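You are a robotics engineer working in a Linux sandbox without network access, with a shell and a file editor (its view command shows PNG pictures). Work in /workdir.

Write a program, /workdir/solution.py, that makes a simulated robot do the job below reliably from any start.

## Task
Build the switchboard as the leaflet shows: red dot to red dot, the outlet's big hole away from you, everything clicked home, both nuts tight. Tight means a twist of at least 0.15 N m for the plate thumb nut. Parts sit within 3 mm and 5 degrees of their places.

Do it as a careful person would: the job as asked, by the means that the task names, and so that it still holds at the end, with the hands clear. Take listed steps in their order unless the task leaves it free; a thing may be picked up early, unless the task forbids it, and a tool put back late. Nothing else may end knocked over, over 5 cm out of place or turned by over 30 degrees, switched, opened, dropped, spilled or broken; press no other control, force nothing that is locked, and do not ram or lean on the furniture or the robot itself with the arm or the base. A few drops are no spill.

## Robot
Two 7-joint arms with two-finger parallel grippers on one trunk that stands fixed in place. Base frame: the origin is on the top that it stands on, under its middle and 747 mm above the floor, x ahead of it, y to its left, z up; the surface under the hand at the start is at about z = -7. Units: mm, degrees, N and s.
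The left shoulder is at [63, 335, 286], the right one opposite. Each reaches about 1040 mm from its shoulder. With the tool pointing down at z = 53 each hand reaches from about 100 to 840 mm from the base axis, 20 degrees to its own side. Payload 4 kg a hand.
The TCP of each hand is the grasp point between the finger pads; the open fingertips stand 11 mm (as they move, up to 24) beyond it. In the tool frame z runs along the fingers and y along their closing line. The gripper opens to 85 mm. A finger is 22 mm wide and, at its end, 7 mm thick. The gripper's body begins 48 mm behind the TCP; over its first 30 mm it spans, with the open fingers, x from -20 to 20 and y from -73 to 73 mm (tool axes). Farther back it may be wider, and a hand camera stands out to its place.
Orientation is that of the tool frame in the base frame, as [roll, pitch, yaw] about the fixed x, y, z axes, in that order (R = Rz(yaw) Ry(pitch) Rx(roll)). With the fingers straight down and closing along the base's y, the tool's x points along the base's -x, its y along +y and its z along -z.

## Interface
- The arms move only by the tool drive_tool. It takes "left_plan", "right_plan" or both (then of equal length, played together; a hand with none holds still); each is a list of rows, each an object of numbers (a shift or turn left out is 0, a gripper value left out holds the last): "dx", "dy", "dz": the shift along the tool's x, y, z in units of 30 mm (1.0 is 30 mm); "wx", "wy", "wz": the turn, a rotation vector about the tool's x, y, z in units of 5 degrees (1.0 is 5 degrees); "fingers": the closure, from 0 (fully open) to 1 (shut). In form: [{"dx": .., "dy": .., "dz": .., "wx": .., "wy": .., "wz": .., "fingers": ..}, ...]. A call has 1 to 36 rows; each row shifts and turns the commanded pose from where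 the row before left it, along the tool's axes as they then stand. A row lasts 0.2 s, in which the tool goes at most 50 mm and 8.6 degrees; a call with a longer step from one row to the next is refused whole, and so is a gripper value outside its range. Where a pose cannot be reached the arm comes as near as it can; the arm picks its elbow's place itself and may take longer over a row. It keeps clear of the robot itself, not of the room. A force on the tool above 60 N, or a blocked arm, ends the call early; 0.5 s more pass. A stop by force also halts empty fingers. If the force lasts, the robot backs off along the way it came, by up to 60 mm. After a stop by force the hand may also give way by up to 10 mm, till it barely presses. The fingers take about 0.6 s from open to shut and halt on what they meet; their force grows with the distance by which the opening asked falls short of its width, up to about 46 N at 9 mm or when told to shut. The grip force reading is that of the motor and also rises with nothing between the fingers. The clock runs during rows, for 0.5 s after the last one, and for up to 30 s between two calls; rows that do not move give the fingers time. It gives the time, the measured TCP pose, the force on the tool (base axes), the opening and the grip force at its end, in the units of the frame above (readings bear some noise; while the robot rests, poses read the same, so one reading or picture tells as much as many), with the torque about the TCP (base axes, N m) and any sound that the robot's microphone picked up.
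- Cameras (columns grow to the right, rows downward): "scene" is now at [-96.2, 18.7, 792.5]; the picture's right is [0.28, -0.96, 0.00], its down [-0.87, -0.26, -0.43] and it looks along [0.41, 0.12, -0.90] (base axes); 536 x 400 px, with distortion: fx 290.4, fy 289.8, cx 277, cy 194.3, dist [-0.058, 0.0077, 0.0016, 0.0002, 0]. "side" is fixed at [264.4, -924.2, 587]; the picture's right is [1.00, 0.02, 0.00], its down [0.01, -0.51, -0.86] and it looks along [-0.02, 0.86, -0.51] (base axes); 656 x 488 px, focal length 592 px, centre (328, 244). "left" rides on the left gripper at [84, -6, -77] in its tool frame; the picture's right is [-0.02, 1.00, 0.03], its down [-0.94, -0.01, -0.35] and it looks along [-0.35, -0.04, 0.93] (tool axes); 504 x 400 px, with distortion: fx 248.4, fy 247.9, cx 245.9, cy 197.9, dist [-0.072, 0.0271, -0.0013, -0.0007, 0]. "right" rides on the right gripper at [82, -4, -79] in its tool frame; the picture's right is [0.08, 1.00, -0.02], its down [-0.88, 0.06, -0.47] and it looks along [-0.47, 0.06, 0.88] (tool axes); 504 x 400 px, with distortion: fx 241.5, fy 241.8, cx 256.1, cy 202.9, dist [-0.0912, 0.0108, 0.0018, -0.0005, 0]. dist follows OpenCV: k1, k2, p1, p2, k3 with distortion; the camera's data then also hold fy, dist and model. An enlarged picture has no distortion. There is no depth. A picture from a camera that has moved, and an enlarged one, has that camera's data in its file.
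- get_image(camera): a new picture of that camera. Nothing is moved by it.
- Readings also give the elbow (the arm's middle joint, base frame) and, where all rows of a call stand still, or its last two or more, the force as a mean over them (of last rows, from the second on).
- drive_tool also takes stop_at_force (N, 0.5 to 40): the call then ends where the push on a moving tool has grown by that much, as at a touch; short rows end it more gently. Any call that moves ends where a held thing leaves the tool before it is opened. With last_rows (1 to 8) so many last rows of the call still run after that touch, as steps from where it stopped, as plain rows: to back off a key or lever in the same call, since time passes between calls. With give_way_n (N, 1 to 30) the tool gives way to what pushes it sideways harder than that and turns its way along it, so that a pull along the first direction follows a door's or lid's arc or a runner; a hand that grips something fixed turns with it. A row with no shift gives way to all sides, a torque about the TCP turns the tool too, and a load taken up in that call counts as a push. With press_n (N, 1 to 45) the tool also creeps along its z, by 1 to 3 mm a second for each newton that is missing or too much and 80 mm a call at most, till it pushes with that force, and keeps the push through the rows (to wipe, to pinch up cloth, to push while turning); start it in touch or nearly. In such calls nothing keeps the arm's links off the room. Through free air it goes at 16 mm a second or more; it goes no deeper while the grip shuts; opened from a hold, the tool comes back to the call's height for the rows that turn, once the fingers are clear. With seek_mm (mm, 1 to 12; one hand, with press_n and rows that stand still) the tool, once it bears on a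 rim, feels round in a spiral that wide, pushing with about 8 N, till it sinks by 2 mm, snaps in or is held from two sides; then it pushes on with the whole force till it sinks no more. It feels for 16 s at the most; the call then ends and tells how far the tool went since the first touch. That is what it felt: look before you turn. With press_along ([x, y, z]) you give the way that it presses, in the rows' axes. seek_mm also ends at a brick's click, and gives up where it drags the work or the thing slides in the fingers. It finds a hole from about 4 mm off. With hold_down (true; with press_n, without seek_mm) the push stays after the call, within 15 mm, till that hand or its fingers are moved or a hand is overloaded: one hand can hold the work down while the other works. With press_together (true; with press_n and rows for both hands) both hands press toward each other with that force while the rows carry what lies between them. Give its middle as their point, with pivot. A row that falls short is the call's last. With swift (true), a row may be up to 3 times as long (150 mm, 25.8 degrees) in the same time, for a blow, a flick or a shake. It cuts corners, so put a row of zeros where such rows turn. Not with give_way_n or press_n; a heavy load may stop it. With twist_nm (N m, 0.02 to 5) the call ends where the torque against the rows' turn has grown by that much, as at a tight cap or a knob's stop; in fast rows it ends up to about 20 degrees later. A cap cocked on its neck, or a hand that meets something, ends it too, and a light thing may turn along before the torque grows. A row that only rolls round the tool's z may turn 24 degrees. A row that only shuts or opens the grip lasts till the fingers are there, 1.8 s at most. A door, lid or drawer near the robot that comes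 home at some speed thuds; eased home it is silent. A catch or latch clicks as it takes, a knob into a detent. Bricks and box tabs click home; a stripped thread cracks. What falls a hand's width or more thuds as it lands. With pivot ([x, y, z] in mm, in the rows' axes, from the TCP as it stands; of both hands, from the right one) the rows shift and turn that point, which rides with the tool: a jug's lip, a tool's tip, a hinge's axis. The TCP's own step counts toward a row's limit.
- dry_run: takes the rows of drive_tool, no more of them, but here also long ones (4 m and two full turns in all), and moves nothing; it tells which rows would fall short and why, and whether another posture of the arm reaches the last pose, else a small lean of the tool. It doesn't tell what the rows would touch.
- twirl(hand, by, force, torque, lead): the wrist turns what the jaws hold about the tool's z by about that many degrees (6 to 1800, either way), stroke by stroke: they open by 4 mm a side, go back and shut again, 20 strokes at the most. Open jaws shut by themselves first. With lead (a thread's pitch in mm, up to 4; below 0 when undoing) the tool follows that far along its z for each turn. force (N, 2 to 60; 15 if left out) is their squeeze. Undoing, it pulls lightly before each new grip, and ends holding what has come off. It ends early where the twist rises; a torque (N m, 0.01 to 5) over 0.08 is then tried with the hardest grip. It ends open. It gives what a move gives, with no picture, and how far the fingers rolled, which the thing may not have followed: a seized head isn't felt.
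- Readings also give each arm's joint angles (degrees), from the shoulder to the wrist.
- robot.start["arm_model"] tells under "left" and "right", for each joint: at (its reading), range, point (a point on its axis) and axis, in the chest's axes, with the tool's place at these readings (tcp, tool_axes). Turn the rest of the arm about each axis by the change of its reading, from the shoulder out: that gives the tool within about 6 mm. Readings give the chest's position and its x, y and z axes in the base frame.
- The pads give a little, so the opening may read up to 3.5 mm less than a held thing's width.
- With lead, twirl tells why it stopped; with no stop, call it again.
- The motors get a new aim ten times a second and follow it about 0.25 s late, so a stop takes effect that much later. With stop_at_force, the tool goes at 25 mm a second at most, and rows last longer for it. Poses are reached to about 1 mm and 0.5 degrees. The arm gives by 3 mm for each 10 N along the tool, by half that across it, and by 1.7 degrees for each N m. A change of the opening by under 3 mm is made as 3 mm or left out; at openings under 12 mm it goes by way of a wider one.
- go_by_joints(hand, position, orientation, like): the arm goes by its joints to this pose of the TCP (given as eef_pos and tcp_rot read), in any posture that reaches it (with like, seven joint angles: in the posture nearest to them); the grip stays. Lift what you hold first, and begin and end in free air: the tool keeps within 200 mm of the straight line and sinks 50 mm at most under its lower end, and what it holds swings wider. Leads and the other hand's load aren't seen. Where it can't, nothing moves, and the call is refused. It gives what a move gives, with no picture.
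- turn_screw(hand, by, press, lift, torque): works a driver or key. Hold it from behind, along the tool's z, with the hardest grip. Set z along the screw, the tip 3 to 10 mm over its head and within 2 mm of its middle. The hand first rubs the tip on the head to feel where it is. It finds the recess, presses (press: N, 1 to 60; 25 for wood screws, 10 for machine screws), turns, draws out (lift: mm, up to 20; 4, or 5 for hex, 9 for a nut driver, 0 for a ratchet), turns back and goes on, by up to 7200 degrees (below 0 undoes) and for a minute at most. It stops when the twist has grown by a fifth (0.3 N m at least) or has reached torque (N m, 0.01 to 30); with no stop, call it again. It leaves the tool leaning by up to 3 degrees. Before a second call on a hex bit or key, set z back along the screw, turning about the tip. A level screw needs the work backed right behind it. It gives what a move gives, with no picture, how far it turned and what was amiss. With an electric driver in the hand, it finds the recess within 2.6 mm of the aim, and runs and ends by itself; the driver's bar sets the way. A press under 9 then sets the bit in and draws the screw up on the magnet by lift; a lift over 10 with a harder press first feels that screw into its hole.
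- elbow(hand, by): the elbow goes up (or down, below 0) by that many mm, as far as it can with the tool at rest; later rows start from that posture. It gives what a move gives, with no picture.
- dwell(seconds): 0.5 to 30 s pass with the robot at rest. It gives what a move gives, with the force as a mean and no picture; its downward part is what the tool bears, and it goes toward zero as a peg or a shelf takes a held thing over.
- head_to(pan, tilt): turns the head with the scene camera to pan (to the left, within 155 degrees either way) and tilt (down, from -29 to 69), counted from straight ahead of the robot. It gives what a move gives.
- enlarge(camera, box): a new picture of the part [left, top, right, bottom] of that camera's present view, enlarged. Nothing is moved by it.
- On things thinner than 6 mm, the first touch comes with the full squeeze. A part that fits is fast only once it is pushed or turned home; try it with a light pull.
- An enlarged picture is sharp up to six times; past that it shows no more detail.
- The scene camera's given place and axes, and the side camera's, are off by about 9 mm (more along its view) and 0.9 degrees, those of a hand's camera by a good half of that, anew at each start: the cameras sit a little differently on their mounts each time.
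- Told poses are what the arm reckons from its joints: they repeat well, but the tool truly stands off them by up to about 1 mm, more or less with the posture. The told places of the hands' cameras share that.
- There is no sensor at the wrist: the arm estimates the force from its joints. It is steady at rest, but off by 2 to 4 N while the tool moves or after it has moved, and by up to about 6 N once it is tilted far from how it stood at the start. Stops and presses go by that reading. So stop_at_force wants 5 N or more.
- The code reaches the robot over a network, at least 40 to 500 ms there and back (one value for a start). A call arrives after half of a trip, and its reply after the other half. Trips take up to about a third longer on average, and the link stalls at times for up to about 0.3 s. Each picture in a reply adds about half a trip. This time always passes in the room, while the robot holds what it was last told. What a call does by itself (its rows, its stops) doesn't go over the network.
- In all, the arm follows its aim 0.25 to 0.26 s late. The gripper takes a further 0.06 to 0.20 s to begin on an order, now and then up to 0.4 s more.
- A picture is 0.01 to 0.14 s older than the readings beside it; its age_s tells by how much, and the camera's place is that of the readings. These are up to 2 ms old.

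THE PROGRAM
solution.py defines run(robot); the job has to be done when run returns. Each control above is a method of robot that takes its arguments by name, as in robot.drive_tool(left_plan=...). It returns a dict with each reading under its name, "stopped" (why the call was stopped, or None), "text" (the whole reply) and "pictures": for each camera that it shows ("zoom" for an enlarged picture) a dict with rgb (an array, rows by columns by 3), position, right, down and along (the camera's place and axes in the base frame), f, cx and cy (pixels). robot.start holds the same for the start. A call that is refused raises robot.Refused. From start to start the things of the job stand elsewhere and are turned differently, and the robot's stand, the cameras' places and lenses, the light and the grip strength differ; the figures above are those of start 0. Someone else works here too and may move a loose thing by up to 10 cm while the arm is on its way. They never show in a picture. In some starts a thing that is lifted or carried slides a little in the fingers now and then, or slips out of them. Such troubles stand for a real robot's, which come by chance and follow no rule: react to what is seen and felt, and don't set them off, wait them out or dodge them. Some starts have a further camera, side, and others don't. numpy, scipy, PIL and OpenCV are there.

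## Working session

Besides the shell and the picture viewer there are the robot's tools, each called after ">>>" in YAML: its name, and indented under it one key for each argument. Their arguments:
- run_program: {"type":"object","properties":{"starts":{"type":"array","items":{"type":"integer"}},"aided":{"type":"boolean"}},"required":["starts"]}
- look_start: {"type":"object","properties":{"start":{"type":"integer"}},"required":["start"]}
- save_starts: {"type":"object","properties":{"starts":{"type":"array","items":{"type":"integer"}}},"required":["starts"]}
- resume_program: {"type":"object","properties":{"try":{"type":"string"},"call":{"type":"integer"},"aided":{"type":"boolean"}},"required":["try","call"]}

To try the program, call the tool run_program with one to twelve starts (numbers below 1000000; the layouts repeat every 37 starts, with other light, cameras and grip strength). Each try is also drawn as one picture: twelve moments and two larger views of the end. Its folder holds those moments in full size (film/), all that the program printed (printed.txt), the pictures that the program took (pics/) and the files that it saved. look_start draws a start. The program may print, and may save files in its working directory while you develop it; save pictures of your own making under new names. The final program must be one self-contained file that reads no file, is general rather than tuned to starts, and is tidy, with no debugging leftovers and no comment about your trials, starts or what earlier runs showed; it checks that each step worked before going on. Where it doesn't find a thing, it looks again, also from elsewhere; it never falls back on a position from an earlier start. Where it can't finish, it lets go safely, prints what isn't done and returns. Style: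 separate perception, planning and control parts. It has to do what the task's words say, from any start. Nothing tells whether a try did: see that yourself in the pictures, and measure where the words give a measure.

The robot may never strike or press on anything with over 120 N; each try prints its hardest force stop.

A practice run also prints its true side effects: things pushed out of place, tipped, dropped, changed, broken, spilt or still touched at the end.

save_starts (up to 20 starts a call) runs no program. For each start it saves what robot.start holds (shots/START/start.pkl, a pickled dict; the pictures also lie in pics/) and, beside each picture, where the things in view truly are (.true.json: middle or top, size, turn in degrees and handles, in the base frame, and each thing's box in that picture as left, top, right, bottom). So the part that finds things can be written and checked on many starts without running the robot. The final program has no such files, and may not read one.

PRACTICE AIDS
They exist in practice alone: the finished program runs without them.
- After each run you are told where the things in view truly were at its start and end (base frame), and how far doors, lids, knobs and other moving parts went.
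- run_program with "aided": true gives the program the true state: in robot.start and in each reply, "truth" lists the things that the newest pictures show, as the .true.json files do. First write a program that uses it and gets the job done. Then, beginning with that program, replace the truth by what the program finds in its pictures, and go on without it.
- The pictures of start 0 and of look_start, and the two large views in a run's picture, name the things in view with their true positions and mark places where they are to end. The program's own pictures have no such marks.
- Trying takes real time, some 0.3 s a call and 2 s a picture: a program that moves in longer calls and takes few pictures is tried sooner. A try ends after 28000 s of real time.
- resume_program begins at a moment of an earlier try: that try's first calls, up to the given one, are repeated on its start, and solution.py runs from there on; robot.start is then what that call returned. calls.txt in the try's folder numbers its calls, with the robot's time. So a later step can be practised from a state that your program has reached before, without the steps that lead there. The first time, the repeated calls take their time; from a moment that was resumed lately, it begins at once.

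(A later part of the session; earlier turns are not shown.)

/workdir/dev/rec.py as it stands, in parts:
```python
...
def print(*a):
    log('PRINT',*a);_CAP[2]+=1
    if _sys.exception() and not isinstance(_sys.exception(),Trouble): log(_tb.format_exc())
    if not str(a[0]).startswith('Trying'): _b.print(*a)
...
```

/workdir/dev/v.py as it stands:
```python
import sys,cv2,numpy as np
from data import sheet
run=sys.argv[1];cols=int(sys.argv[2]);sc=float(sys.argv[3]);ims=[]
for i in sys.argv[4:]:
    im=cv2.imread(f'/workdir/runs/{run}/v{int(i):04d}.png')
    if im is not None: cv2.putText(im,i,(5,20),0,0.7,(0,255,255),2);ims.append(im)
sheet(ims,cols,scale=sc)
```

```bash
cd /workdir; cat src/r_handle.py
```

```text
class Fitter:
    """Takes parts up, lays them down and fits them."""

    HOVER = 55.0
    # Shifts along and across the row, and turns, that are tried when a part doesn't enter its seat.
    NUDGES = [(0, 0, 0), (0, 0, 0), (1, 0, 0), (-1, 0, 0), (0, 0, 0.3), (0, 0, -0.3), (0, 0.8, 0), (0, -0.8, 0)]

    def __init__(self, crew, lookout):
        self.crew, self.lookout, self.scene = crew, lookout, crew.scene
        self.snaps_before_step = crew.link.snaps

    def advance(self, part, step, whim):
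        """Makes the next move of a part toward its seat, and tells whether that was meant to fit it."""
        seat = self.scene.seat(step)
        planner = Planner(self.crew, part, seat)
        for move in planner.moves(whim):
            arm, grasp = self.crew.engage(move.arm), move.grasp
            log('move', step.name, arm.name, round(move.cost, 1), 'final' if move.final else move.place[:3, 3], 'lean', round(angle_between(grasp.pose[:3, 2], -UP)), 'w', round(grasp.width), round(grasp.opening), 'togo', turns_to_go(move.place))
            if arm.travel(grasp.above(self.HOVER), Room(self.scene), then=[grasp.pose]):
                break
        else:
            if not self.has_entered(part, step):
                self.drag_out(part, planner.drags(whim))
            self.scene.lose(part)
            raise Trouble(f"no hand can take the {step.name} as it lies")
        arm.set_fingers(grasp.opening)
        self.confirm(arm, part, grasp)
        self.grip(arm, part, grasp)
        if not (move.final or self.lift(arm)):
            raise Trouble(f"the {step.name} is stuck")
        if move.relay:
            self.hand_over(arm, move.place, move.relay)
            move = move.relay
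        if move.final:
            self.fit(move.arm, step, inverse(seat) @ move.place)
        else:
            self.lay_down(arm, move.place)
        return move.final

    def drag_out(self, part, drags):
        """Draws a part away from what stands beside it. It then has to be found anew."""
        for arm, start, end in drags:
            self.crew.engage(arm).set_fingers(0)
            if arm.travel(shift(z=self.HOVER) @ start, Room(self.scene), then=[start, end]):
                self.scene.lose(part)
                arm.trim(shift(z=20) @ start)
                if arm.feel(shift(z=-25 if part.kind.long else -12) @ start, 2.5) and arm.aim[2, 3] < start[2, 3] + 4:
                    arm.press(8, shift(z=arm.aim[2, 3] - start[2, 3]) @ end)
                log('dragged', start[:3, 3], end[:3, 3], arm.pose[:3, 3], round(angle_between(start[:3, 2], -UP)))
                arm.rise(self.HOVER)
                return

    def confirm(self, arm, part, grasp):
        """Checks from just above it that a part is still there, and moves the grasp along with it."""
        views = self.scene.dress([arm.photograph(part.middle, 400 if part.kind.long else 95)], part)
        slack = (4, 3, 0, 2, 0.3, 1) if part.kind.long else (4, 4, 0, 4, 4, 8)
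        sighting = follow(views, part, slack, turn(z=heading(part.pose[:3, 0])))
        change = sighting.pose @ inverse(part.pose)
        log('confirm', apply(change, part.middle) - part.middle, turn_of(change), f'm {sighting.match:.2f} s {sighting.support:.2f}', check(sighting))
        if not sighting.likely:
            self.scene.lose(part)
            raise Trouble(f"the {part.kind.name} isn't where it was")
        part.pose = sighting.pose
        truer = part.kind.in_row and truer_look_alike(*views, part, self.scene.small_kinds)
        if truer:
            part.kind, part.pose = truer
            raise Trouble(f"the {grasp.kind.name} was misjudged")
        if np.any(np.greater(gap(grasp.pose, change @ grasp.pose), (6, 12))):
            raise Trouble(f"the {part.kind.name} has shifted")
        grasp.pose = change @ grasp.pose

    def grip(self, arm, part, grasp):
        arm.trim(grasp.above(28))
        if arm.feel(grasp.pose, 4, 8) and gap(arm.pose, grasp.pose)[0] > 3:
            self.scene.lose(part)
            raise Trouble(f"the fingers met something beside the {part.kind.name}")
        arm.set_fingers(0)
        log('grip', round(arm.width - grasp.width, 1), (inverse(arm.pose) @ grasp.pose)[:3, 3], arm.read('ft_force'), arm.read('finger_force'))
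        if not grasp.agrees_with(arm.width):
            self.scene.lose(part)
            arm.set_fingers(grasp.opening)
            raise Trouble(f"the fingers didn't get the {part.kind.name}")
        missed = inverse(arm.pose) @ grasp.pose
        grasp.within = shift(missed[0, 3], 0, missed[2, 3]) @ turn(y=turn_of(missed)[1]) @ grasp.within
        self.scene.parts.remove(part)
        arm.load = grasp

    @staticmethod
    def lift(arm):
        """Lifts the held part clear, unless it is stuck, and tells whether it came."""
        if arm.feel(shift(z=10) @ arm.aim, 3, 12):
            return False
        arm.rise(15)
        return True

    def carry(self, arm, place, height):
        """Brings the held part so high above a place."""
        goal = place @ inverse(arm.load.within)
        if not arm.travel(shift(z=height) @ goal, Room(self.scene), then=[goal]):
            raise Trouble(f"the {arm.name} hand finds no way with the {arm.load.kind.name}")

    def hand_over(self, giver, meeting, relay):
        """Passes a long part in free air to the other hand, which first sees at which end the grid's dot is.

        The hand that ends up empty goes aside.
        """
        taker, grasp = relay.arm, relay.grasp
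        self.carry(giver, meeting, 0)
        goal = giver.held.pose @ inverse(grasp.within)
        taker.set_fingers(85)
        try:
            if not taker.travel(goal @ shift(z=-170), Room(self.scene), then=[goal]):
                raise Trouble(f"the {taker.name} hand finds no way to the other")
            if grasp.kind.name in DOT_X:
                grasp.within = inverse(goal) @ red_dot_first([taker.photograph()], giver.held)
            log('dot', turn_of(inverse(giver.held.pose) @ goal @ grasp.within))
            giver.load.within = inverse(giver.pose) @ goal @ grasp.within
            if not grasp.suits_seat:
                raise Trouble(f"the {grasp.kind.name} was misjudged")
            taker.move(goal @ shift(z=-25), step=20)
            taker.feel(goal, 3, 8)
            taker.set_fingers(0)
            log('taken', round(taker.width - grasp.width, 1), (inverse(taker.pose) @ goal)[:3, 3], taker.read('ft_force'), giver.read('ft_force'))
            if not grasp.agrees_with(taker.width):
                raise Trouble(f"the {taker.name} hand didn't get the {grasp.kind.name}")
            giver.load, taker.load, self.crew.working = None, grasp, taker
        finally:
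            empty = giver if taker.load else taker
            empty.set_fingers(empty.width + 30)
            clear = empty.aim @ shift(z=-50)
            empty.move(clear, shift(y=120 * empty.side) @ clear, step=20)
            self.crew.park(empty)

    def check_load(self, arm):
        """Sees how the held part sits in the fingers by now."""
        held = arm.held
        views = self.scene.dress([arm.photograph(held.middle, 400 if held.kind.long else 80)])
        slack = (2, 1, 3, 1, 3, 0.5) if held.kind.long else (2, 1, 2, 1, 6, 1)
        sighting = follow_down(views, held, 4 if held.kind.long else 11, slack, turn(z=heading(arm.pose[:3, 1]) - 90))
        log('load', (inverse(arm.pose) @ sighting.pose)[:3, 3] - arm.load.within[:3, 3], turn_of(inverse(arm.pose) @ sighting.pose @ inverse(arm.load.within)), f'm {sighting.match:.2f} s {sighting.support:.2f}', check(sighting))
        if sighting.likely:
            arm.load.within = inverse(arm.pose) @ sighting.pose

    def lay_down(self, arm, place):
        self.carry(arm, place, 20)
        goal = place @ inverse(arm.load.within)
        arm.trim(shift(z=10) @ goal, 1.0)
        arm.feel(shift(z=-3) @ goal, 1.0)
        log('laid', arm.pose[:3, 3] - goal[:3, 3], arm.read('ft_force'))
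        self.release(arm, Part(arm.load.kind, place))

    def release(self, arm, part):
        opening, arm.load = arm.load.opening, None
        self.scene.parts.append(part)
        arm.set_fingers(opening)
        arm.rise(self.HOVER)
        return part

    def fit(self, arm, step, spin):
        """Puts the held part into its seat, turned by spin, and makes it fast there."""
        snaps = arm.link.snaps
        if (step.name == "nut" or not self.has_entered(arm.held, step)) and self.lift(arm):
            self.insert(arm, step, spin)
        elif misfit(arm.held, self.scene.seat(step))[0] > 5:
            raise Trouble(f"the {step.name} is stuck")
        if step.clicks:
            self.click_home(arm, step, snaps)
        elif step.name == "nut":
            self.tighten(arm, step)
        else:
            self.settle(arm, step)

    def height(self, part, step):
        """How far a part is above its seat."""
        return part.pose[2, 3] - self.scene.seat(step)[2, 3]

    def has_entered(self, part, step):
        """Whether a part stands the right way round in its seat, if not all the way down."""
        aside, above = misfit(part, self.scene.seat(step))
        return aside < 4 and above < part.kind.entered

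    def insert(self, arm, step, spin):
        """Lowers the held part into its seat, feeling round for it where it bears on the rim."""
        kind = arm.load.kind
        self.carry(arm, self.scene.seat(step) @ spin, kind.entry + 24)
        for x, y, yaw in self.NUDGES:
            self.check_load(arm)
            view = arm.photograph(self.scene.seat(step)[:3, 3], 400 if kind.long else 170)
            view.cover(arm.held.pose, kind.solids)
            self.scene.align([view], step.base)
            goal = self.scene.seat(step) @ shift(x, y) @ turn(z=yaw) @ spin @ inverse(arm.load.within)
            if arm.feel(shift(z=kind.entry + 4) @ goal, 4, 10):
                raise Trouble(f"something is in the way of the {step.name}")
            arm.trim(shift(z=kind.entry + 3) @ goal, 0.25 if kind.long else 0.5)
            log('trimmed', arm.pose[:3, 3] - goal[:3, 3], turn_of(arm.pose @ inverse(goal)))
            arm.feel(shift(z=-1) @ goal)
            log('felt', (inverse(self.scene.seat(step)) @ arm.held.pose)[:3, 3], arm.read('ft_force'), arm.read('moment'))
            for options in [{}] + [{"seek_mm": 3}] * (kind.name != "nut"):
                if self.height(arm.held, step) > kind.entered:
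                    arm.press(12, **options)
                    log('sought', options, (inverse(self.scene.seat(step)) @ arm.held.pose)[:3, 3])
            if self.height(arm.held, step) <= kind.entered:
                return
            if arm.feel(shift(z=kind.entry + 16) @ goal, 3, 12):
                break
        raise Trouble(f"the {step.name} doesn't go into its place")

    def click_home(self, arm, step, snaps):
        """Presses a part till it snaps, first in the grip, then with shut fingers."""
        for force in (22, 34, 45):
            if arm.link.snaps == snaps:
                arm.press(force)
                log('pressed', force, (inverse(self.scene.seat(step)) @ arm.held.pose)[:3, 3])
        part = arm.held
        if arm.link.snaps > snaps and self.height(part, step) < 4:
            self.accept(part, step)
        self.release(arm, part)
        if not part.fitted:
            self.push(arm, Part(part.kind, self.scene.seat(step)))
            self.verify(part, step, 2.5 if arm.link.snaps > self.snaps_before_step else 0.8)

    def push(self, arm, part):
        """Presses on the top of a part with shut fingers."""
        top = [*part.pose[:2, 3], part.corners[:, 2].max() + tip_reach(0)]
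        goal = pointing_down(top, heading(arm.aim[:3, 0]))
        arm.set_fingers(0)
        if arm.travel(shift(z=20) @ goal, Room(self.scene), then=[goal]):
            arm.trim(shift(z=8) @ goal)
            if arm.feel(shift(z=-8) @ goal):
                arm.press(45)
            log('pushed', arm.pose[:3, 3] - goal[:3, 3])
            arm.rise(self.HOVER)
        arm.set_fingers(85)

    def settle(self, arm, step):
        """Beds the grid or the plate."""
        arm.press(15)
        log('pressed', (inverse(self.scene.seat(step)) @ arm.held.pose)[:3, 3])
        self.verify(self.release(arm, arm.held), step, 2.8)

    def tighten(self, arm, step):
        """Screws the held nut down, with the hand as upright as it can be, till it takes the torque without turning."""
        part, width, arm.load = arm.held, arm.load.width, None
        self.scene.parts.append(part)
        arm.set_fingers(width + 10)
        upright = pointing_down([*self.scene.seat(step)[:2, 3], arm.aim[2, 3]], heading(arm.aim[:3, 0]))
        reached = np.isfinite(arm.model.postures(upright[None])[1][0]) and arm.can_follow([upright])
        hold, tight = upright if reached else arm.aim, False
        for _ in range(7):
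            arm.trim(hold @ turn(z=heading((inverse(hold) @ arm.aim)[:3, 0])))
            rolled, stopped = arm.screw(900, 0.25)
            log('twirl', reached, rolled, stopped, arm.pose[:3, 3] - hold[:3, 3], turn_of(arm.pose @ inverse(hold)), arm.width)
            sunk = shift(z=-np.clip(self.height(part, step), 0, LEAD * rolled / 360))
            part.pose, hold = sunk @ part.pose, sunk @ hold
            resists = "torque asked for" in str(stopped)
            tight = resists and rolled < 30
            if tight or (stopped and not resists):
                break
            if resists:
                arm.screw(30, 0.34)
        arm.rise(self.HOVER)
        arm.set_fingers(width + 20)
        if not tight:
            self.scene.lose(part)
            raise Trouble("the nut doesn't get tight")
        self.verify(part, step, 2.8)

    def verify(self, part, step, tolerance):
        """Counts a part as fitted if it is seen in its seat, at most so much too high."""
        sighting = self.lookout.measure(part, step.base)
        part.pose = sighting.pose
        aside, above = misfit(part, self.scene.seat(step))
        log('verify', step.name, tolerance, round(aside, 1), round(above, 1), f'm {sighting.match:.2f} s {sighting.support:.2f}', check(sighting))
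        if not sighting.likely or aside > 4:
            self.scene.lose(part)
            raise Trouble(f"the {step.name} isn't in its place")
        if above > tolerance:
            raise Trouble(f"the {step.name} isn't home")
        self.accept(part, step)

    def accept(self, part, step):
        part.pose, part.fitted = self.scene.seat(step), True
        self.snaps_before_step = self.crew.link.snaps

    def recover(self, step):
        """Lays down what the working hand still holds, and brings the hand up into free air."""
        arm = self.crew.working or self.crew.arms[0]
        if arm.load and arm.load.agrees_with(arm.width):
            with contextlib.suppress(Trouble):
                self.put_aside(arm, step)
        if arm.load:
            self.let_go(arm)
        arm.aim = arm.pose
        lack = max(30 - Room(self.scene).spare(arm.aim, arm.width), self.scene.level + 100 - arm.aim[2, 3])
        arm.rise(np.clip(lack, 0, 100))

    def put_aside(self, arm, step):
        """Lays the held part on a free spot, or leaves it where it is if it sits in its seat or is stuck."""
        low = Room(self.scene).spare(arm.pose, arm.width, arm.load) < 3
        if self.has_entered(arm.held, step) or (low and not self.lift(arm)):
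            self.release(arm, arm.held)
            return
        for place in Planner(self.crew, arm.held, self.scene.seat(step)).places_aside(arm):
            goal = place @ inverse(arm.load.within)
            if arm.travel(shift(z=20) @ goal, Room(self.scene), then=[goal]):
                self.lay_down(arm, place)
                return

    def let_go(self, arm):
        """Gives up a load that is gone, or lowers it till it rests and opens the fingers."""
        part, arm.load = arm.held, None
        self.scene.lose(part)
        if arm.width > 5:
            arm.feel(shift(z=-max(Room(self.scene).spare(arm.aim, arm.width), 0.5)) @ arm.aim, 3, 7)
            arm.set_fingers(arm.width + 12)
```

```bash
cd /workdir; export OMP_NUM_THREADS=1; ls runs/058_start61 | tr '\n' ' '; python dev/v.py 058_start61 2 1.5 478 479 514 523; sed -n 365,385p runs/058_start61/out.txt | cut -c1-200; cat dev/rec.py | head -120
```

```text
calls.txt cov.txt film film.png maps.npz out.txt pics printed.txt s0276.pkl s0323.pkl s0342.pkl s0358.pkl s0385.pkl s0401.pkl s0423.pkl s0446.pkl s0461.pkl s0514.pkl s0540.pkl s0556.pkl s0578.pkl s0609.pkl s0625.pkl s0650.pkl s0669.pkl s0692.pkl s0707.pkl s0727.pkl s0744.pkl s0764.pkl s0782.pkl s0804.pkl s0840.pkl s0870.pkl s0885.pkl s0901.pkl s0933.pkl s0970.pkl solution.py start.pkl v0018.png v0020.png v0022.png v0024.png v0026.png v0028.png v0030.png v0032.png v0034.png v0037.png v0039.png v0041.png v0043.png v0045.png v0047.png v0049.png v0051.png v0053.png v0057.png v0061.png v0065.png v0068.png v0072.png v0076.png v0079.png v0082.png v0085.png v0088.png v0091.png v0095.png v0103.png v0106.png v0110.png v0113.png v0116.png v0119.png v0122.png v0125.png v0128.png v0131.png v0134.png v0137.png v0140.png v0144.png v0150.png v0154.png v0158.png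 v0161.png v0170.png v0173.png v0180.png v0183.png v0186.png v0189.png v0193.png v0196.png v0199.png v0202.png v0205.png v0208.png v0211.png v0214.png v0218.png v0221.png v0224.png v0227.png v0230.png v0233.png v0237.png v0240.png v0243.png v0246.png v0249.png v0252.png v0255.png v0258.png v0261.png v0264.png v0267.png v0270.png v0273.png v0276.png v0287.png v0296.png v0297.png v0310.png v0313.png v0319.png v0323.png v0331.png v0346.png v0369.png v0377.png v0378.png v0389.png v0405.png v0413.png v0414.png v0427.png v0438.png v0439.png v0450.png v0470.png v0478.png v0479.png v0492.png v0495.png v0498.png v0501.png v0505.png v0508.png v0511.png v0514.png v0523.png v0532.png v0533.png v0544.png v0560.png v0569.png v0570.png v0583.png v0591.png v0594.png v0597.png v0600.png v0603.png v0606.png v0609.png v0613.png v0629.png v0638.png v0639.png v0658.png v0673.png v0682.png v0683.png v0696.png v0711.png v0719.png v0720.png v0731.png v0748.png v0756.png v0757.png v0768.png v0786.png v0794.png v0795.png v0808.png v0816.png v0817.png v0831.png v0834.png v0837.png v0840.png v0851.png v0860.png v0861.png v0874.png v0889.png v0912.png v0921.png v0922.png v0937.png v0946.png v0947.png v0967.png v0970.png v0974.png v0982.png v0983.png v1003.png v1006.png views.pkl wall.npy [973 c532] load [-0.2  0.  -0.1] [-0.   0.2  0. ] m 0.02 s 0.99 T [-0.4 -0.7  0. ] tilt 1
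[973 c533] align grid [-0.8 -1.5  0. ] 0.24 0.86 308
[976 c535]  mv right trim 1 [330.7 254.4  98. ] err [-0.  -0.2  0.5] 0.29 [ 52  50 -20  71  15  49  11]
[976 c535] trimmed [-0.  -0.2 20.1] [ 0.1 -0.   0.3]
[979 c536]   .. stopped in row 10 (right hand): the force on the tool changed by as much as was asked; the commanded pose now lies on the row's line, as far along as the tool got
[979 c536] felt [ 0.   0.2 11.4] [-1.9 -1.8  2.5] [ 0.1 -0.2  0.2]
[983 c538]   .. heard: snap
[983 c538] pressed 22 [-0.3  0.4  1.2]
[983 c538] ACCEPT switch
[986 c540]  mv right rise 1 [330.2 254.8 134.1] err [-0.9 -0.  -0. ] 0.10 [ 52  48 -21  69  14  53  11]
[986 c540] ADVANCE switch [348.6 -41.7   4.8] rss 266 cpu 102
[986 c540] move switch right 15.8 [324.  -70.   10.5] lean 21 w 42 62 togo 0.0
[992 c542]  mv right travel 12 [353.2 -32.4  78.7] err [-1.6 -0.8  0.3] 0.20 [ 41  45 -10  87  10  68   0]
[992 c544] confirm [-0.1  0.2 -0. ] [-0.1  0.1  0.2] m 0.79 s 1.00 T [-0.5 -0.5 -0.2] tilt 90
[994 c545]  mv right trim 1 [354.3 -31.5  51.5] err [-0.5 -0.1  0.1] 0.46 [ 42  48 -10  87  11  65   0]
[998 c547] grip 0.0 [-0.6 -0.  -0.1] [ 1.1 -1.2  3.4] 42.5
[1000 c549]  mv right rise 1 [354.4 -31.1  48. ] err [-0.5  0.4 -0.4] 0.46 [ 42  49 -10  87  11  65   0]
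[1006 c551]  mv right travel 23 [340.2 -75.8  44.5] err [-0.6  0.3 -0.1] 0.50 [ -9  85 -56  74  10  87 122]
[1009 c553]  mv right trim 1 [340.4 -75.4  34.4] err [-0.4  0.6 -0.3] 0.27 [ 10  72 -10  74 -25  91 154]
[1012 c554]   .. stopped in row 15 (right hand): the force on the tool changed by as much as was asked; the commanded pose now lies on the row's line, as far along as the tool got
[1012 c554] laid [-0.   0.5 -0.7] [ 3.2 -3.2  7.2]


# ---- development only: log and record views
import sys as _sys, pickle as _pickle, time as _time, builtins as _b, resource as _res, traceback as _tb
_out=open('out.txt','w',buffering=1); np.set_printoptions(suppress=True,precision=1,linewidth=200)
_LINK=[None];_VIEWS=open('views.pkl','wb');_N=[0];_TRUTH=[[]];_CREW=[None]
_NAME={'fuse module':'fuse','indicator module':'indicator','outlet module':'outlet','switch module':'switch','bell push module':'bell push','fan regulator module':'regulator','fuse carrier':'carrier','regulator cap':'cap','plate thumb nut':'nut','module grid':'grid','face plate':'plate'}
_CAP=[4500,7,0]
_acc=Fitter.accept
def _ac(self,part,step): _acc(self,part,step);_CAP[2]=0;log('ACCEPT',step.name)
Fitter.accept=_ac
def log(*a):
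    t=_LINK[0].reading['time'] if _LINK[0] else 0
    _b.print(f'[{t:.0f} c{_N[0]}]',*a,file=_out)
def print(*a):
    log('PRINT',*a);_CAP[2]+=1
    if _sys.exception() and not isinstance(_sys.exception(),Trouble): log(_tb.format_exc())
    if not str(a[0]).startswith('Trying'): _b.print(*a)
def check(s):
    m=apply(s.pose,s.kind.middle)
    if not _TRUTH[0]: return ''
    t=min(_TRUTH[0],key=lambda t:norm(m-t['centre']));n=_NAME.get(t['name'],t['name'])
    return f"T{'' if n==s.kind.name else ' WRONG '+n} {m-t['centre']} tilt {t.get('tilt')}" if norm(m-t['centre'])<25 else 'T none'
_call=Link.call
def _c(self,control,**k):
    _LINK[0]=self;_N[0]+=1
    if self.reading['time']>_CAP[0] or _CAP[2]>_CAP[1]: raise SystemExit('dev cap')
    try: r=_call(self,control,**k)
    except Trouble as e: log(' REFUSED',str(e)[:200]);raise
    self.last=r
    if r.get('truth') is not None and r.get('pictures'):
        t=r['truth'];_TRUTH[0]=t['things'] if isinstance(t,dict) else t
    if control not in('enlarge','get_image','dry_run'):
        ex=[x[:230] for x in r['text'].split('\n') if x and not x.startswith(('left_','right_','chest','head pan','time','left j','right j','truth','stops so far'))]
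        if ex: log('  ..',*ex)
    return r
Link.call=_c
_photo=Arm.photograph
def _p(self,*a,**k):
    v=_photo(self,*a,**k);v.id=_N[0];r=self.link.last
    cv2.imwrite(f'v{v.id:04d}.png',v.rgb[...,::-1],[cv2.IMWRITE_PNG_COMPRESSION,1])
    f=_sys._getframe(1);tag=[]
    while f and len(tag)<8: tag.append(f.f_code.co_name);f=f.f_back
    sc=_CREW[0].scene if _CREW[0] else None
    _pickle.dump(dict(id=v.id,arm=self.name,tag=tag,pic={k:x for k,x in r['pictures']['zoom'].items() if k!='rgb'},tool=self.pose,width=self.width,joints=self.joints,pose=v.pose,args=a,truth=r.get('truth'),time=self.link.reading['time'],
      load=self.load and (self.load.kind.name,self.load.within),scale=sc and sc.box.kind.scale,level=sc and sc.level,parts=sc and [(p.kind.name,p.pose,p.fitted) for p in sc.parts],palette=self.palette and vars(self.palette)),_VIEWS);_VIEWS.flush()
    return v
Arm.photograph=_p
_move=Arm.move
def _m(self,*a,**k):
    try: _move(self,*a,**k)
    finally: log(' mv',self.name,_sys._getframe(1).f_code.co_name,len(a),self.pose[:3,3],'err',self.pose[:3,3]-a[-1][:3,3],'%.2f'%gap(self.pose,a[-1])[1],self.joints.astype(int))
Arm.move=_m
_tp=Arm.take_posture
def _t(self,p):
    _tp(self,p);log(' posture',self.name,self.joints.astype(int),'err',self.pose[:3,3]-p[:3,3])
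Arm.take_posture=_t
_cf=Arm.can_follow
def _f(self,poses):
    r=_cf(self,poses)
    if not r: log(' NOFOLLOW',self.name,len(poses),poses[-1][:3,3],str(self.link.last.get(f'{self.name} hand would fall short'))[:200])
    return r
Arm.can_follow=_f
_ci=Crew.__init__
def _i(self,link,wall): _ci(self,link,wall);_CREW[0]=self;np.save('wall.npy',wall);log('WALL',heading(wall[:3,0]),norm(wall[:3,3]),[a.parking for a in self.arms])
Crew.__init__=_i
def _state(name):
    c=_CREW[0];sc=c.scene
    _pickle.dump(dict(call=_N[0],scale=sc.box.kind.scale,level=sc.level,parts=[(p.kind.name,p.pose,p.fitted) for p in sc.parts],lost=[(p.kind.name,p.pose,p.fitted) for p in sc.lost],working=c.working and c.working.name,
      arms={a.name:dict(mount=a.calibration.mount,zeros=a.calibration.zeros,palette=vars(a.palette),aim=a.aim,joints=a.joints,lens=a.lens.pose) for a in c.arms}),open(name,'wb'))
_adv=Fitter.advance
def _a(self,part,step,whim):
    if not hasattr(self,'saved'):
        self.saved=1;np.savez_compressed('maps.npz',furniture=self.scene.furniture,top=self.scene.top,free=self.scene.free)
    _state(f's{_N[0]:04d}.pkl')
    log('ADVANCE',step.name,part.middle,'rss',_res.getrusage(0).ru_maxrss//1024,'cpu',round(_time.process_time()))
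    return _adv(self,part,step,whim)
Fitter.advance=_a
_cov=open('cov.txt','w',buffering=1);_mon=_sys.monitoring;_mon.use_tool_id(1,'cov');_SRC=open('solution.py').read().split('\n');_FN=run.__code__.co_filename
def _line(code,n):
    if code.co_filename==_FN: _cov.write(code.co_qualname.split('.<')[0]+'|'+_SRC[n-1].strip()+'\n')
    return _mon.DISABLE
_mon.register_callback(1,_mon.events.LINE,_line);_mon.set_events(1,_mon.events.LINE)
_run=run
def run(robot):
    _pickle.dump({k:v for k,v in robot.start.items() if k!='pictures'},open('start.pkl','wb'))
    try: _run(robot)
    except SystemExit: print('DEV CAP')
    except Exception: log(_tb.format_exc());raise
    log('END rss',_res.getrusage(0).ru_maxrss//1024,'cpu',round(_time.process_time()))
```

View /workdir/tmp/m.png

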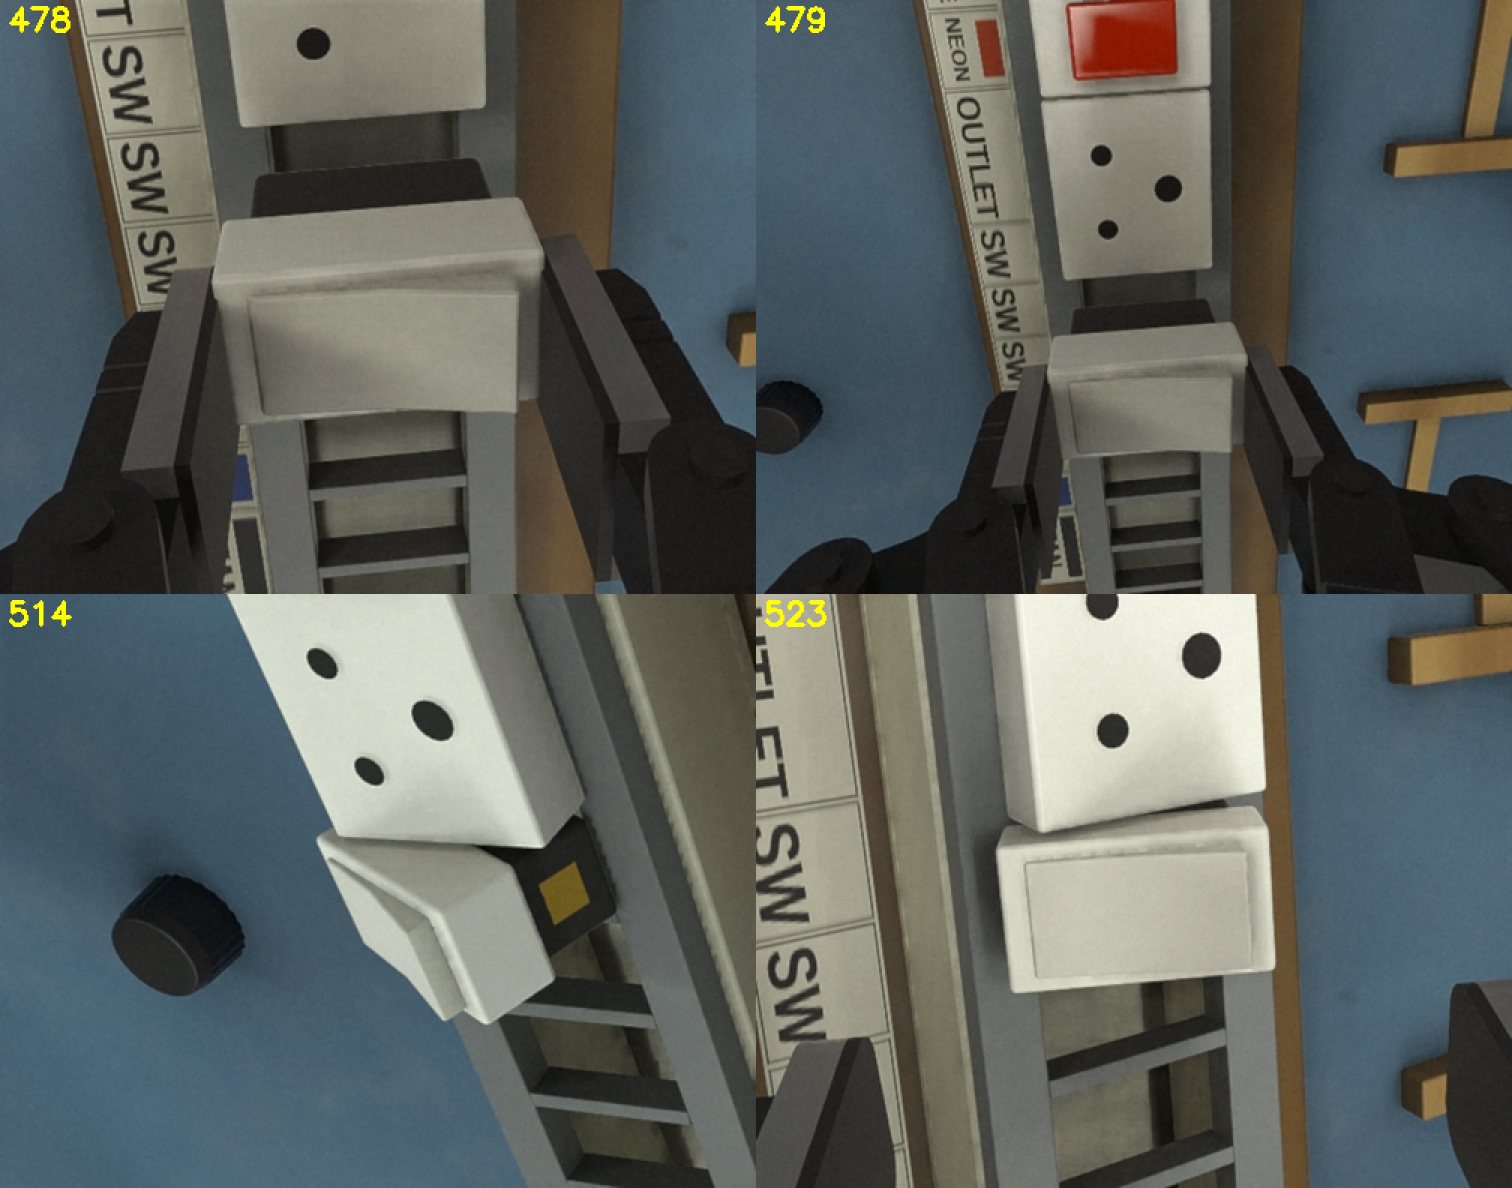

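```bash
cd /workdir; cp solution.py tmp/sol_dev058.py; cat > solution.py <<'EOF'
import cv2, numpy as np
def show(r,tag):
    print(tag, {k:r.get(k) for k in ('time','right_eef_pos','right_tcp_rot','right_ft_force','right_moment','right_width','right_finger_force','stopped','heard')})
def run(robot):
    show(robot.start,'start')
    for k,p in robot.start.get('pictures',{}).items(): cv2.imwrite(f'a_{k}.png',p['rgb'][...,::-1])
    from scipy.spatial.transform import Rotation as R
    M=R.from_euler('xyz',robot.start['right_tcp_rot'],degrees=True).as_matrix()
    r=robot.drive_tool(right_plan=[{'dx':0.0}]*7,press_n=22,press_along=(-np.array([0,0,1.])@M).tolist())
    show(r,'pressed')
    r=robot.enlarge(camera='right',box=[130,130,400,350]); cv2.imwrite('b.png',r['pictures']['zoom']['rgb'][...,::-1])
EOF
grep -n "entered\|entry" src/b_solid.py | head -20; grep -n "def agrees_with" -A8 src/n_plan.py; grep -n "def tip_reach" -A8 src/*.py
```

```text
23:        entry = np.where(slope < 0, reach, -np.inf)
24:        near, far = entry.max(axis=1), np.where(slope >= 0, reach, np.inf).min(axis=1)
25:        return np.where((near < far) & (near > 0), near, np.inf), self.planes[entry.argmax(axis=1), :3]
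133:    entry: how far it sinks into its place. turns: the turns about z that leave it the same; None if round.
137:    def __init__(self, name, scale, solids, grip, lowest, entry, turns, rails=()):
138:        self.name, self.scale, self.lowest, self.entry, self.turns = name, scale, lowest, entry * scale, turns
146:        self.entered = 5.0 if self.long else self.entry - 2.0
24:    def agrees_with(self, width):
25-        return -4.5 < width - self.width < 3
26-
27-    def raise_by(self, height):
28-        raised = shift(z=height) @ self.pose
29-        self.pose, self.within = raised, inverse(raised) @ self.pose @ self.within
30-
31-    def distance_to(self, other):
32-        """How near the opened hand comes to one that has another grasp on the same part."""
src/b_solid.py:63:def tip_reach(width):
src/b_solid.py-64-    """How far the fingertips stand beyond the TCP at this opening."""
src/b_solid.py-65-    return np.sqrt(56.0 ** 2 - (width / 2 - 6.5) ** 2) - 31.9
src/b_solid.py-66-
src/b_solid.py-67-
src/b_solid.py-68-@functools.cache
src/b_solid.py-69-def finger_shape(width, slack=0.0):
src/b_solid.py-70-    """Pads, their backs, and two pairs of knuckles, in the tool frame."""
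src/b_solid.py-71-    tip, half = tip_reach(width), width / 2
```

>>> resume_program:
  try: "058_start61"
  call: 483
  aided: true

```text
start 61: the program ran to its end; ended at 878 s after 2 calls; force stops 0; side effects: sb switch4 is still touched; picture: runs/059_start61/film.png
truly, at the start (base frame, mm): module grid middle [463.0, 13.0, 7.0], turned -110.0 degrees; face plate middle [552.0, 425.0, 3.0], turned -99.0 degrees; fuse module middle [88.0, 145.0, 5.0], turned 27.0 degrees; indicator module middle [235.0, 358.0, 5.0], turned -99.0 degrees; outlet module middle [442.0, 375.0, 9.0], turned -20.0 degrees; switch module middle [460.0, 670.0, 5.0], turned -134.0 degrees; switch module middle [405.0, 790.0, 5.0], turned -70.0 degrees; switch module middle [277.0, -167.0, 5.0], turned -172.0 degrees; switch module middle [349.0, -41.0, 5.0], turned -123.0 degrees; switch module middle [447.0, 229.0, 5.0], turned -114.0 degrees; bell push module middle [394.0, 519.0, 5.0], turned -163.0 degrees; fan regulator module middle [83.0, -34.0, 14.0], turned -94.0 degrees; fuse carrier middle [216.0, -37.0, 1.0], turned -139.0 degrees; regulator cap middle [167.0, 206.0, 2.0], turned 170.0 degrees; plate thumb nut middle [202.0, -85.0, 2.0], turned 148.0 degrees; plate thumb nut middle [411.0, 570.0, 2.0], turned -14.0 degrees
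truly, at the end (base frame, mm): module grid middle [327.0, 225.0, 45.0], turned -95.0 degrees; face plate middle [552.0, 425.0, 3.0], turned -99.0 degrees; fuse module middle [339.0, 359.0, 53.0], turned 85.0 degrees; indicator module middle [337.0, 335.0, 52.0], turned -95.0 degrees; outlet module middle [334.0, 298.0, 49.0], turned -95.0 degrees; switch module middle [460.0, 670.0, 5.0], turned -134.0 degrees; switch module middle [405.0, 790.0, 5.0], turned -70.0 degrees; switch module middle [277.0, -167.0, 5.0], turned -172.0 degrees; switch module middle [349.0, -41.0, 5.0], turned -123.0 degrees; switch module middle [328.0, 262.0, 59.0], turned -95.0 degrees; bell push module middle [394.0, 519.0, 5.0], turned -163.0 degrees; fan regulator module middle [83.0, -34.0, 14.0], turned -94.0 degrees; fuse carrier middle [216.0, -37.0, 1.0], turned -139.0 degrees; regulator cap middle [167.0, 206.0, 2.0], turned 170.0 degrees; plate thumb nut middle [202.0, -85.0, 2.0], turned 148.0 degrees; plate thumb nut middle [411.0, 570.0, 2.0], turned -14.0 degrees
start {'time': 874.9, 'right_eef_pos': [331.1, 258.8, 87.0], 'right_tcp_rot': [180.0, -0.8, 84.7], 'right_ft_force': [-0.2, -0.6, 2.4], 'right_moment': [0.13, -0.07, 0.02], 'right_width': 41.6, 'right_finger_force': 42.7, 'stopped': "stopped in row 9 (right hand): the force on the tool changed by as much as was asked; the commanded pose now lies on the row's line, as far along as the tool got", 'heard': None}
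pressed {'time': 877.5, 'right_eef_pos': [332.4, 262.6, 106.3], 'right_tcp_rot': [179.6, -1.4, 84.7], 'right_ft_force': [-0.5, -1.2, 21.9], 'right_moment': [-0.01, -0.1, 0.0], 'right_width': 0.0, 'right_finger_force': 23.0, 'stopped': None, 'heard': None}
```

```bash
cd /workdir; ls runs/059_start61 runs/059_start61/film runs/059_start61/pics; grep -h "slipped in the" -B3 runs/0[2-5]*/out.txt | grep -v " mv " | cut -c1-150 | tail -150
```

```text
runs/059_start61:
b.png
calls.txt
film
film.png
pics
printed.txt
solution.py

runs/059_start61/film:
00_0s.png
01_36s.png
02_77s.png
03_101s.png
04_147s.png
05_194s.png
06_282s.png
07_358s.png
08_498s.png
09_617s.png
10_802s.png
11_878s.png

runs/059_start61/pics:
536_zoom.json
536_zoom.png
[2993 c1528]   .. heard: thud
[2994 c1529] PRINT Trying again: the plate slipped in the left hand.
--
[3071 c1570] DROP 12 [ 3.2 37.8 70. ]
[3074 c1572] PRINT Trying again: the plate slipped in the right hand.
--
[3143 c1610] DROP 11 [73.4 89.1 50.6]
[3147 c1612] PRINT Trying again: the plate slipped in the left hand.
--
[3233 c1653] DROP 10 [-167.1  102.3   58.7]
[3235 c1654]   .. heard: thud
[3236 c1655] PRINT Trying again: the plate slipped in the right hand.
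--
[3310 c1694] DROP 9 [-90.2 -58.5  69.8]
[3313 c1696] PRINT Trying again: the plate slipped in the left hand.
--
[3400 c1737] DROP 8 [-87.3 -19.2  74.5]
[3404 c1739] PRINT Trying again: the plate slipped in the right hand.
--
[3732 c1919] DROP 7 [-140.2   31.8   62.1]
[3735 c1921] PRINT Trying again: the plate slipped in the right hand.
--
[3809 c1959] DROP 6 [-189.2   67.9   71.7]
[3812 c1961] PRINT Trying again: the plate slipped in the left hand.
--
[3870 c1997] DROP 5 [ 64.6 -12.7  70.3]
[3873 c1999] PRINT Trying again: the plate slipped in the left hand.
--
[3926 c2032] DROP 4 [-174.3   97.1   54.9]
[3930 c2034] PRINT Trying again: the plate slipped in the left hand.
--
[3988 c2070] DROP 3 [ 76.9 -25.3  53. ]
[3992 c2072] PRINT Trying again: the plate slipped in the left hand.
--
[4093 c2128] DROP 2 [-30.9 -40.1  67.8]
[4096 c2130] PRINT Trying again: the plate slipped in the right hand.
--
[4149 c2163] DROP 1 [61.  21.5 69.5]
[4153 c2165] PRINT Trying again: the plate slipped in the right hand.
--
[4228 c2204] DROP 0 [-63.7  43.4  52.5]
[4231 c2206] PRINT Trying again: the plate slipped in the left hand.
--
[822 c415] DROP 21 [-95.2  -2.9  62.8]
[826 c417] PRINT Trying again: the grid slipped in the left hand.
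--
[965 c493] DROP 20 [ 92.2 -24.7  64.1]
[969 c495] PRINT Trying again: the grid slipped in the right hand.
--
[1092 c565] DROP 19 [ 24.5 -31.   58.6]
[1095 c567] PRINT Trying again: the grid slipped in the right hand.
--
[1256 c646] DROP 18 [ 53.7 123.8  50.5]
[1259 c648] PRINT Trying again: the grid slipped in the right hand.
--
[1465 c731] DROP 17 [-61.8  36.3  54.1]
[1468 c733] PRINT Trying again: the grid slipped in the right hand.
--
[1858 c942] DROP 16 [169.6  31.3  48.6]
[1862 c944] PRINT Trying again: the grid slipped in the right hand.
--
[2111 c1049] DROP 15 [-119.1  107.8   64.3]
[2115 c1051] PRINT Trying again: the grid slipped in the right hand.
--
[2270 c1134] DROP 14 [-37.1  38.2  58.1]
[2274 c1136] PRINT Trying again: the grid slipped in the left hand.
--
[2702 c1362] DROP 13 [157.5  56.2  65.3]
[2706 c1364] PRINT Trying again: the grid slipped in the left hand.
--
[2930 c1457] DROP 12 [-64.1  39.5  46.1]
[2933 c1459] PRINT Trying again: the grid slipped in the right hand.
--
[3040 c1516] DROP 11 [81.1 26.7 56.8]
[3043 c1518] PRINT Trying again: the grid slipped in the left hand.
--
[3213 c1593] DROP 10 [189.5  52.   50.7]
[3217 c1595] PRINT Trying again: the grid slipped in the right hand.
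--
[3478 c1733] DROP 9 [-130.6  -25.4   69.3]
[3481 c1735] PRINT Trying again: the grid slipped in the right hand.
--
[3643 c1814]   .. stopped in row 4 (right hand): the held thing left the tool; the commanded pose is now the measured one
[3643 c1814] PRINT Trying again: the grid slipped in the right hand.
--
[2421 c1212]   .. the left upper arm leant on something, up to 33 N heard: thud, thud hardest press of base, trunk or arm so far: 31 N stopped in row 
[2421 c1212] PRINT Trying again: the plate slipped in the left hand.
--
[2598 c1311] DROP 8 [-26.7 -45.1  48.1]
[2600 c1312]   .. hardest press of base, trunk or arm so far: 31 N
[2601 c1313]   .. hardest press of base, trunk or arm so far: 31 N
[2601 c1313] PRINT Trying again: the plate slipped in the right hand.
--
[2739 c1386] DROP 7 [-43.2 -36.5  67.4]
[2741 c1387]   .. hardest press of base, trunk or arm so far: 31 N
[2742 c1388]   .. hardest press of base, trunk or arm so far: 31 N
[2742 c1388] PRINT Trying again: the plate slipped in the right hand.
--
[2889 c1462] DROP 6 [181.7 -87.1  54.5]
[2890 c1463]   .. heard: thud hardest press of base, trunk or arm so far: 31 N
[2892 c1464]   .. hardest press of base, trunk or arm so far: 31 N
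[2892 c1464] PRINT Trying again: the plate slipped in the right hand.
--
[3025 c1536] DROP 5 [-198.4   64.7   71.2]
[3027 c1537]   .. heard: thud hardest press of base, trunk or arm so far: 31 N
[3028 c1538]   .. hardest press of base, trunk or arm so far: 31 N
[3028 c1538] PRINT Trying again: the plate slipped in the left hand.
--
[3138 c1604] DROP 4 [ 33.7 -45.6  65.2]
[3140 c1605]   .. hardest press of base, trunk or arm so far: 31 N
[3142 c1606]   .. hardest press of base, trunk or arm so far: 31 N
[3142 c1606] PRINT Trying again: the plate slipped in the left hand.
--
[3255 c1672] DROP 3 [ -50.5 -130.3   51.5]
[3257 c1673]   .. hardest press of base, trunk or arm so far: 31 N
[3258 c1674]   .. hardest press of base, trunk or arm so far: 31 N
[3258 c1674] PRINT Trying again: the plate slipped in the left hand.
--
[3379 c1743] DROP 2 [131.5  -4.9  58.1]
[3381 c1744]   .. hardest press of base, trunk or arm so far: 31 N
[3383 c1745]   .. hardest press of base, trunk or arm so far: 31 N
[3383 c1745] PRINT Trying again: the plate slipped in the right hand.
--
[3479 c1807] DROP 1 [103.3  43.2  57.4]
[3481 c1808]   .. hardest press of base, trunk or arm so far: 31 N
[3483 c1809]   .. hardest press of base, trunk or arm so far: 31 N
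[3483 c1809] PRINT Trying again: the plate slipped in the right hand.
--
[3606 c1876] DROP 0 [  -8.4 -117.5   71.4]
[3608 c1877]   .. hardest press of base, trunk or arm so far: 31 N
[3609 c1878]   .. hardest press of base, trunk or arm so far: 31 N
[3609 c1878] PRINT Trying again: the plate slipped in the left hand.
--
[1299 c694]   .. stopped in row 29 (left hand): the held thing left the tool; the commanded pose is now the measured one
[1299 c694] PRINT Trying again: the bell push slipped in the left hand.
--
[2240 c949]   .. stopped in row 6 (left hand): the held thing left the tool; the commanded pose is now the measured one
[2240 c949] PRINT Trying again: the nut slipped in the left hand.
--
[2335 c991]   .. stopped in row 19 (right hand): the held thing left the tool; the commanded pose is now the measured one
[2335 c991] PRINT Trying again: the nut slipped in the right hand.
--
[875 c483]   .. stopped in row 9 (right hand): the force on the tool changed by as much as was asked; the commanded pose now lies on the row's line, a
[875 c483] felt [-0.6 -0.1 11.6] [-0.2 -0.6  2.4] [ 0.1 -0.1  0. ]
[876 c484]   .. stopped in row 1 (right hand): the force on the tool passed its limit at 182 N (the readings are from after the stop); the commanded p
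[876 c484] PRINT Trying again: the switch slipped in the right hand.
--
[1849 c935] trimmed [-0.1  0.3 13.5] [ 0.  -0.1 -0.4]
[1851 c936]   .. stopped in row 6 (right hand): the held thing left the tool; the commanded pose is now the measured one
[1851 c936] PRINT Trying again: the nut slipped in the right hand.
```

View /workdir/runs/059_start61/b.png

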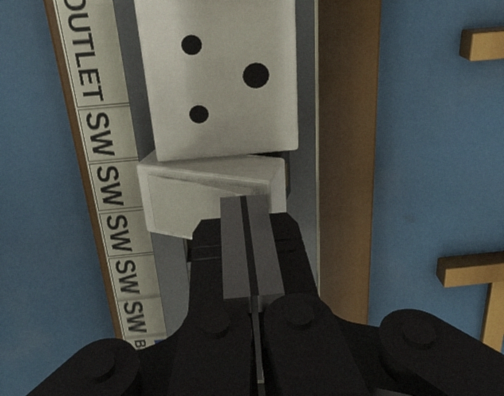

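```bash
cd /workdir; cat > solution.py <<'EOF'
import cv2, numpy as np
def show(r,tag):
    print(tag, [r.get(k) for k in ('time','right_eef_pos','right_ft_force','right_width','right_finger_force','heard')], str(r.get('stopped'))[:60])
    t=r.get('truth')
    if t:
        t=t['things'] if isinstance(t,dict) else t
        print([ (x['centre'],x.get('tilt')) for x in t if 'switch' in x['name'] and abs(x['centre'][1]-260)<30 and abs(x['centre'][0]-330)<30])
def run(robot):
    show(robot.start,'start')
    r=robot.enlarge(camera='right',box=[130,130,400,350]); cv2.imwrite('a.png',r['pictures']['zoom']['rgb'][...,::-1]); show(r,'pic')
    r=robot.enlarge(camera='right',box=[130,130,400,350]); cv2.imwrite('b.png',r['pictures']['zoom']['rgb'][...,::-1]); show(r,'pic')
    r=robot.dwell(seconds=1); show(r,'dwell')
    r=robot.enlarge(camera='right',box=[130,130,400,350]); cv2.imwrite('c.png',r['pictures']['zoom']['rgb'][...,::-1]); show(r,'pic')
    cv2.imwrite('m.png',np.hstack([cv2.imread(x+'.png') for x in 'abc']))
EOF
```

```text
(no output)
```

>>> resume_program:
  try: "058_start61"
  call: 483
  aided: true

```text
start 61: the program ran to its end; ended at 877 s after 4 calls; force stops 0; side effects: sb switch4 is still touched; picture: runs/060_start61/film.png
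truly, at the start (base frame, mm): module grid middle [463.0, 13.0, 7.0], turned -110.0 degrees; face plate middle [552.0, 425.0, 3.0], turned -99.0 degrees; fuse module middle [88.0, 145.0, 5.0], turned 27.0 degrees; indicator module middle [235.0, 358.0, 5.0], turned -99.0 degrees; outlet module middle [442.0, 375.0, 9.0], turned -20.0 degrees; switch module middle [460.0, 670.0, 5.0], turned -134.0 degrees; switch module middle [405.0, 790.0, 5.0], turned -70.0 degrees; switch module middle [277.0, -167.0, 5.0], turned -172.0 degrees; switch module middle [349.0, -41.0, 5.0], turned -123.0 degrees; switch module middle [447.0, 229.0, 5.0], turned -114.0 degrees; bell push module middle [394.0, 519.0, 5.0], turned -163.0 degrees; fan regulator module middle [83.0, -34.0, 14.0], turned -94.0 degrees; fuse carrier middle [216.0, -37.0, 1.0], turned -139.0 degrees; regulator cap middle [167.0, 206.0, 2.0], turned 170.0 degrees; plate thumb nut middle [202.0, -85.0, 2.0], turned 148.0 degrees; plate thumb nut middle [411.0, 570.0, 2.0], turned -14.0 degrees
truly, at the end (base frame, mm): module grid middle [327.0, 225.0, 45.0], turned -95.0 degrees; face plate middle [552.0, 425.0, 3.0], turned -99.0 degrees; fuse module middle [339.0, 359.0, 53.0], turned 85.0 degrees; indicator module middle [337.0, 335.0, 52.0], turned -95.0 degrees; outlet module middle [334.0, 298.0, 49.0], turned -95.0 degrees; switch module middle [460.0, 670.0, 5.0], turned -134.0 degrees; switch module middle [405.0, 790.0, 5.0], turned -70.0 degrees; switch module middle [277.0, -167.0, 5.0], turned -172.0 degrees; switch module middle [349.0, -41.0, 5.0], turned -123.0 degrees; switch module middle [328.0, 262.0, 59.0], turned -95.0 degrees; bell push module middle [394.0, 519.0, 5.0], turned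 -163.0 degrees; fan regulator module middle [83.0, -34.0, 14.0], turned -94.0 degrees; fuse carrier middle [216.0, -37.0, 1.0], turned -139.0 degrees; regulator cap middle [167.0, 206.0, 2.0], turned 170.0 degrees; plate thumb nut middle [202.0, -85.0, 2.0], turned 148.0 degrees; plate thumb nut middle [411.0, 570.0, 2.0], turned -14.0 degrees
start [874.9, [331.1, 258.8, 87.0], [-0.2, -0.6, 2.4], 41.6, 42.7, None] stopped in row 9 (right hand): the force on the tool changed
[([332.0, 261.0, 62.0], 1)]
pic [None, None, None, None, None, None] None
[([332.0, 261.0, 62.0], 1)]
pic [None, None, None, None, None, None] None
[([332.0, 261.0, 62.0], 1)]
dwell [877.1, [332.4, 262.6, 106.1], [-1.4, -2.6, 24.7], 0.0, 23.3, None] None
[([328.0, 262.0, 59.0], 25)]
pic [None, None, None, None, None, None] None
[([328.0, 262.0, 59.0], 25)]
```

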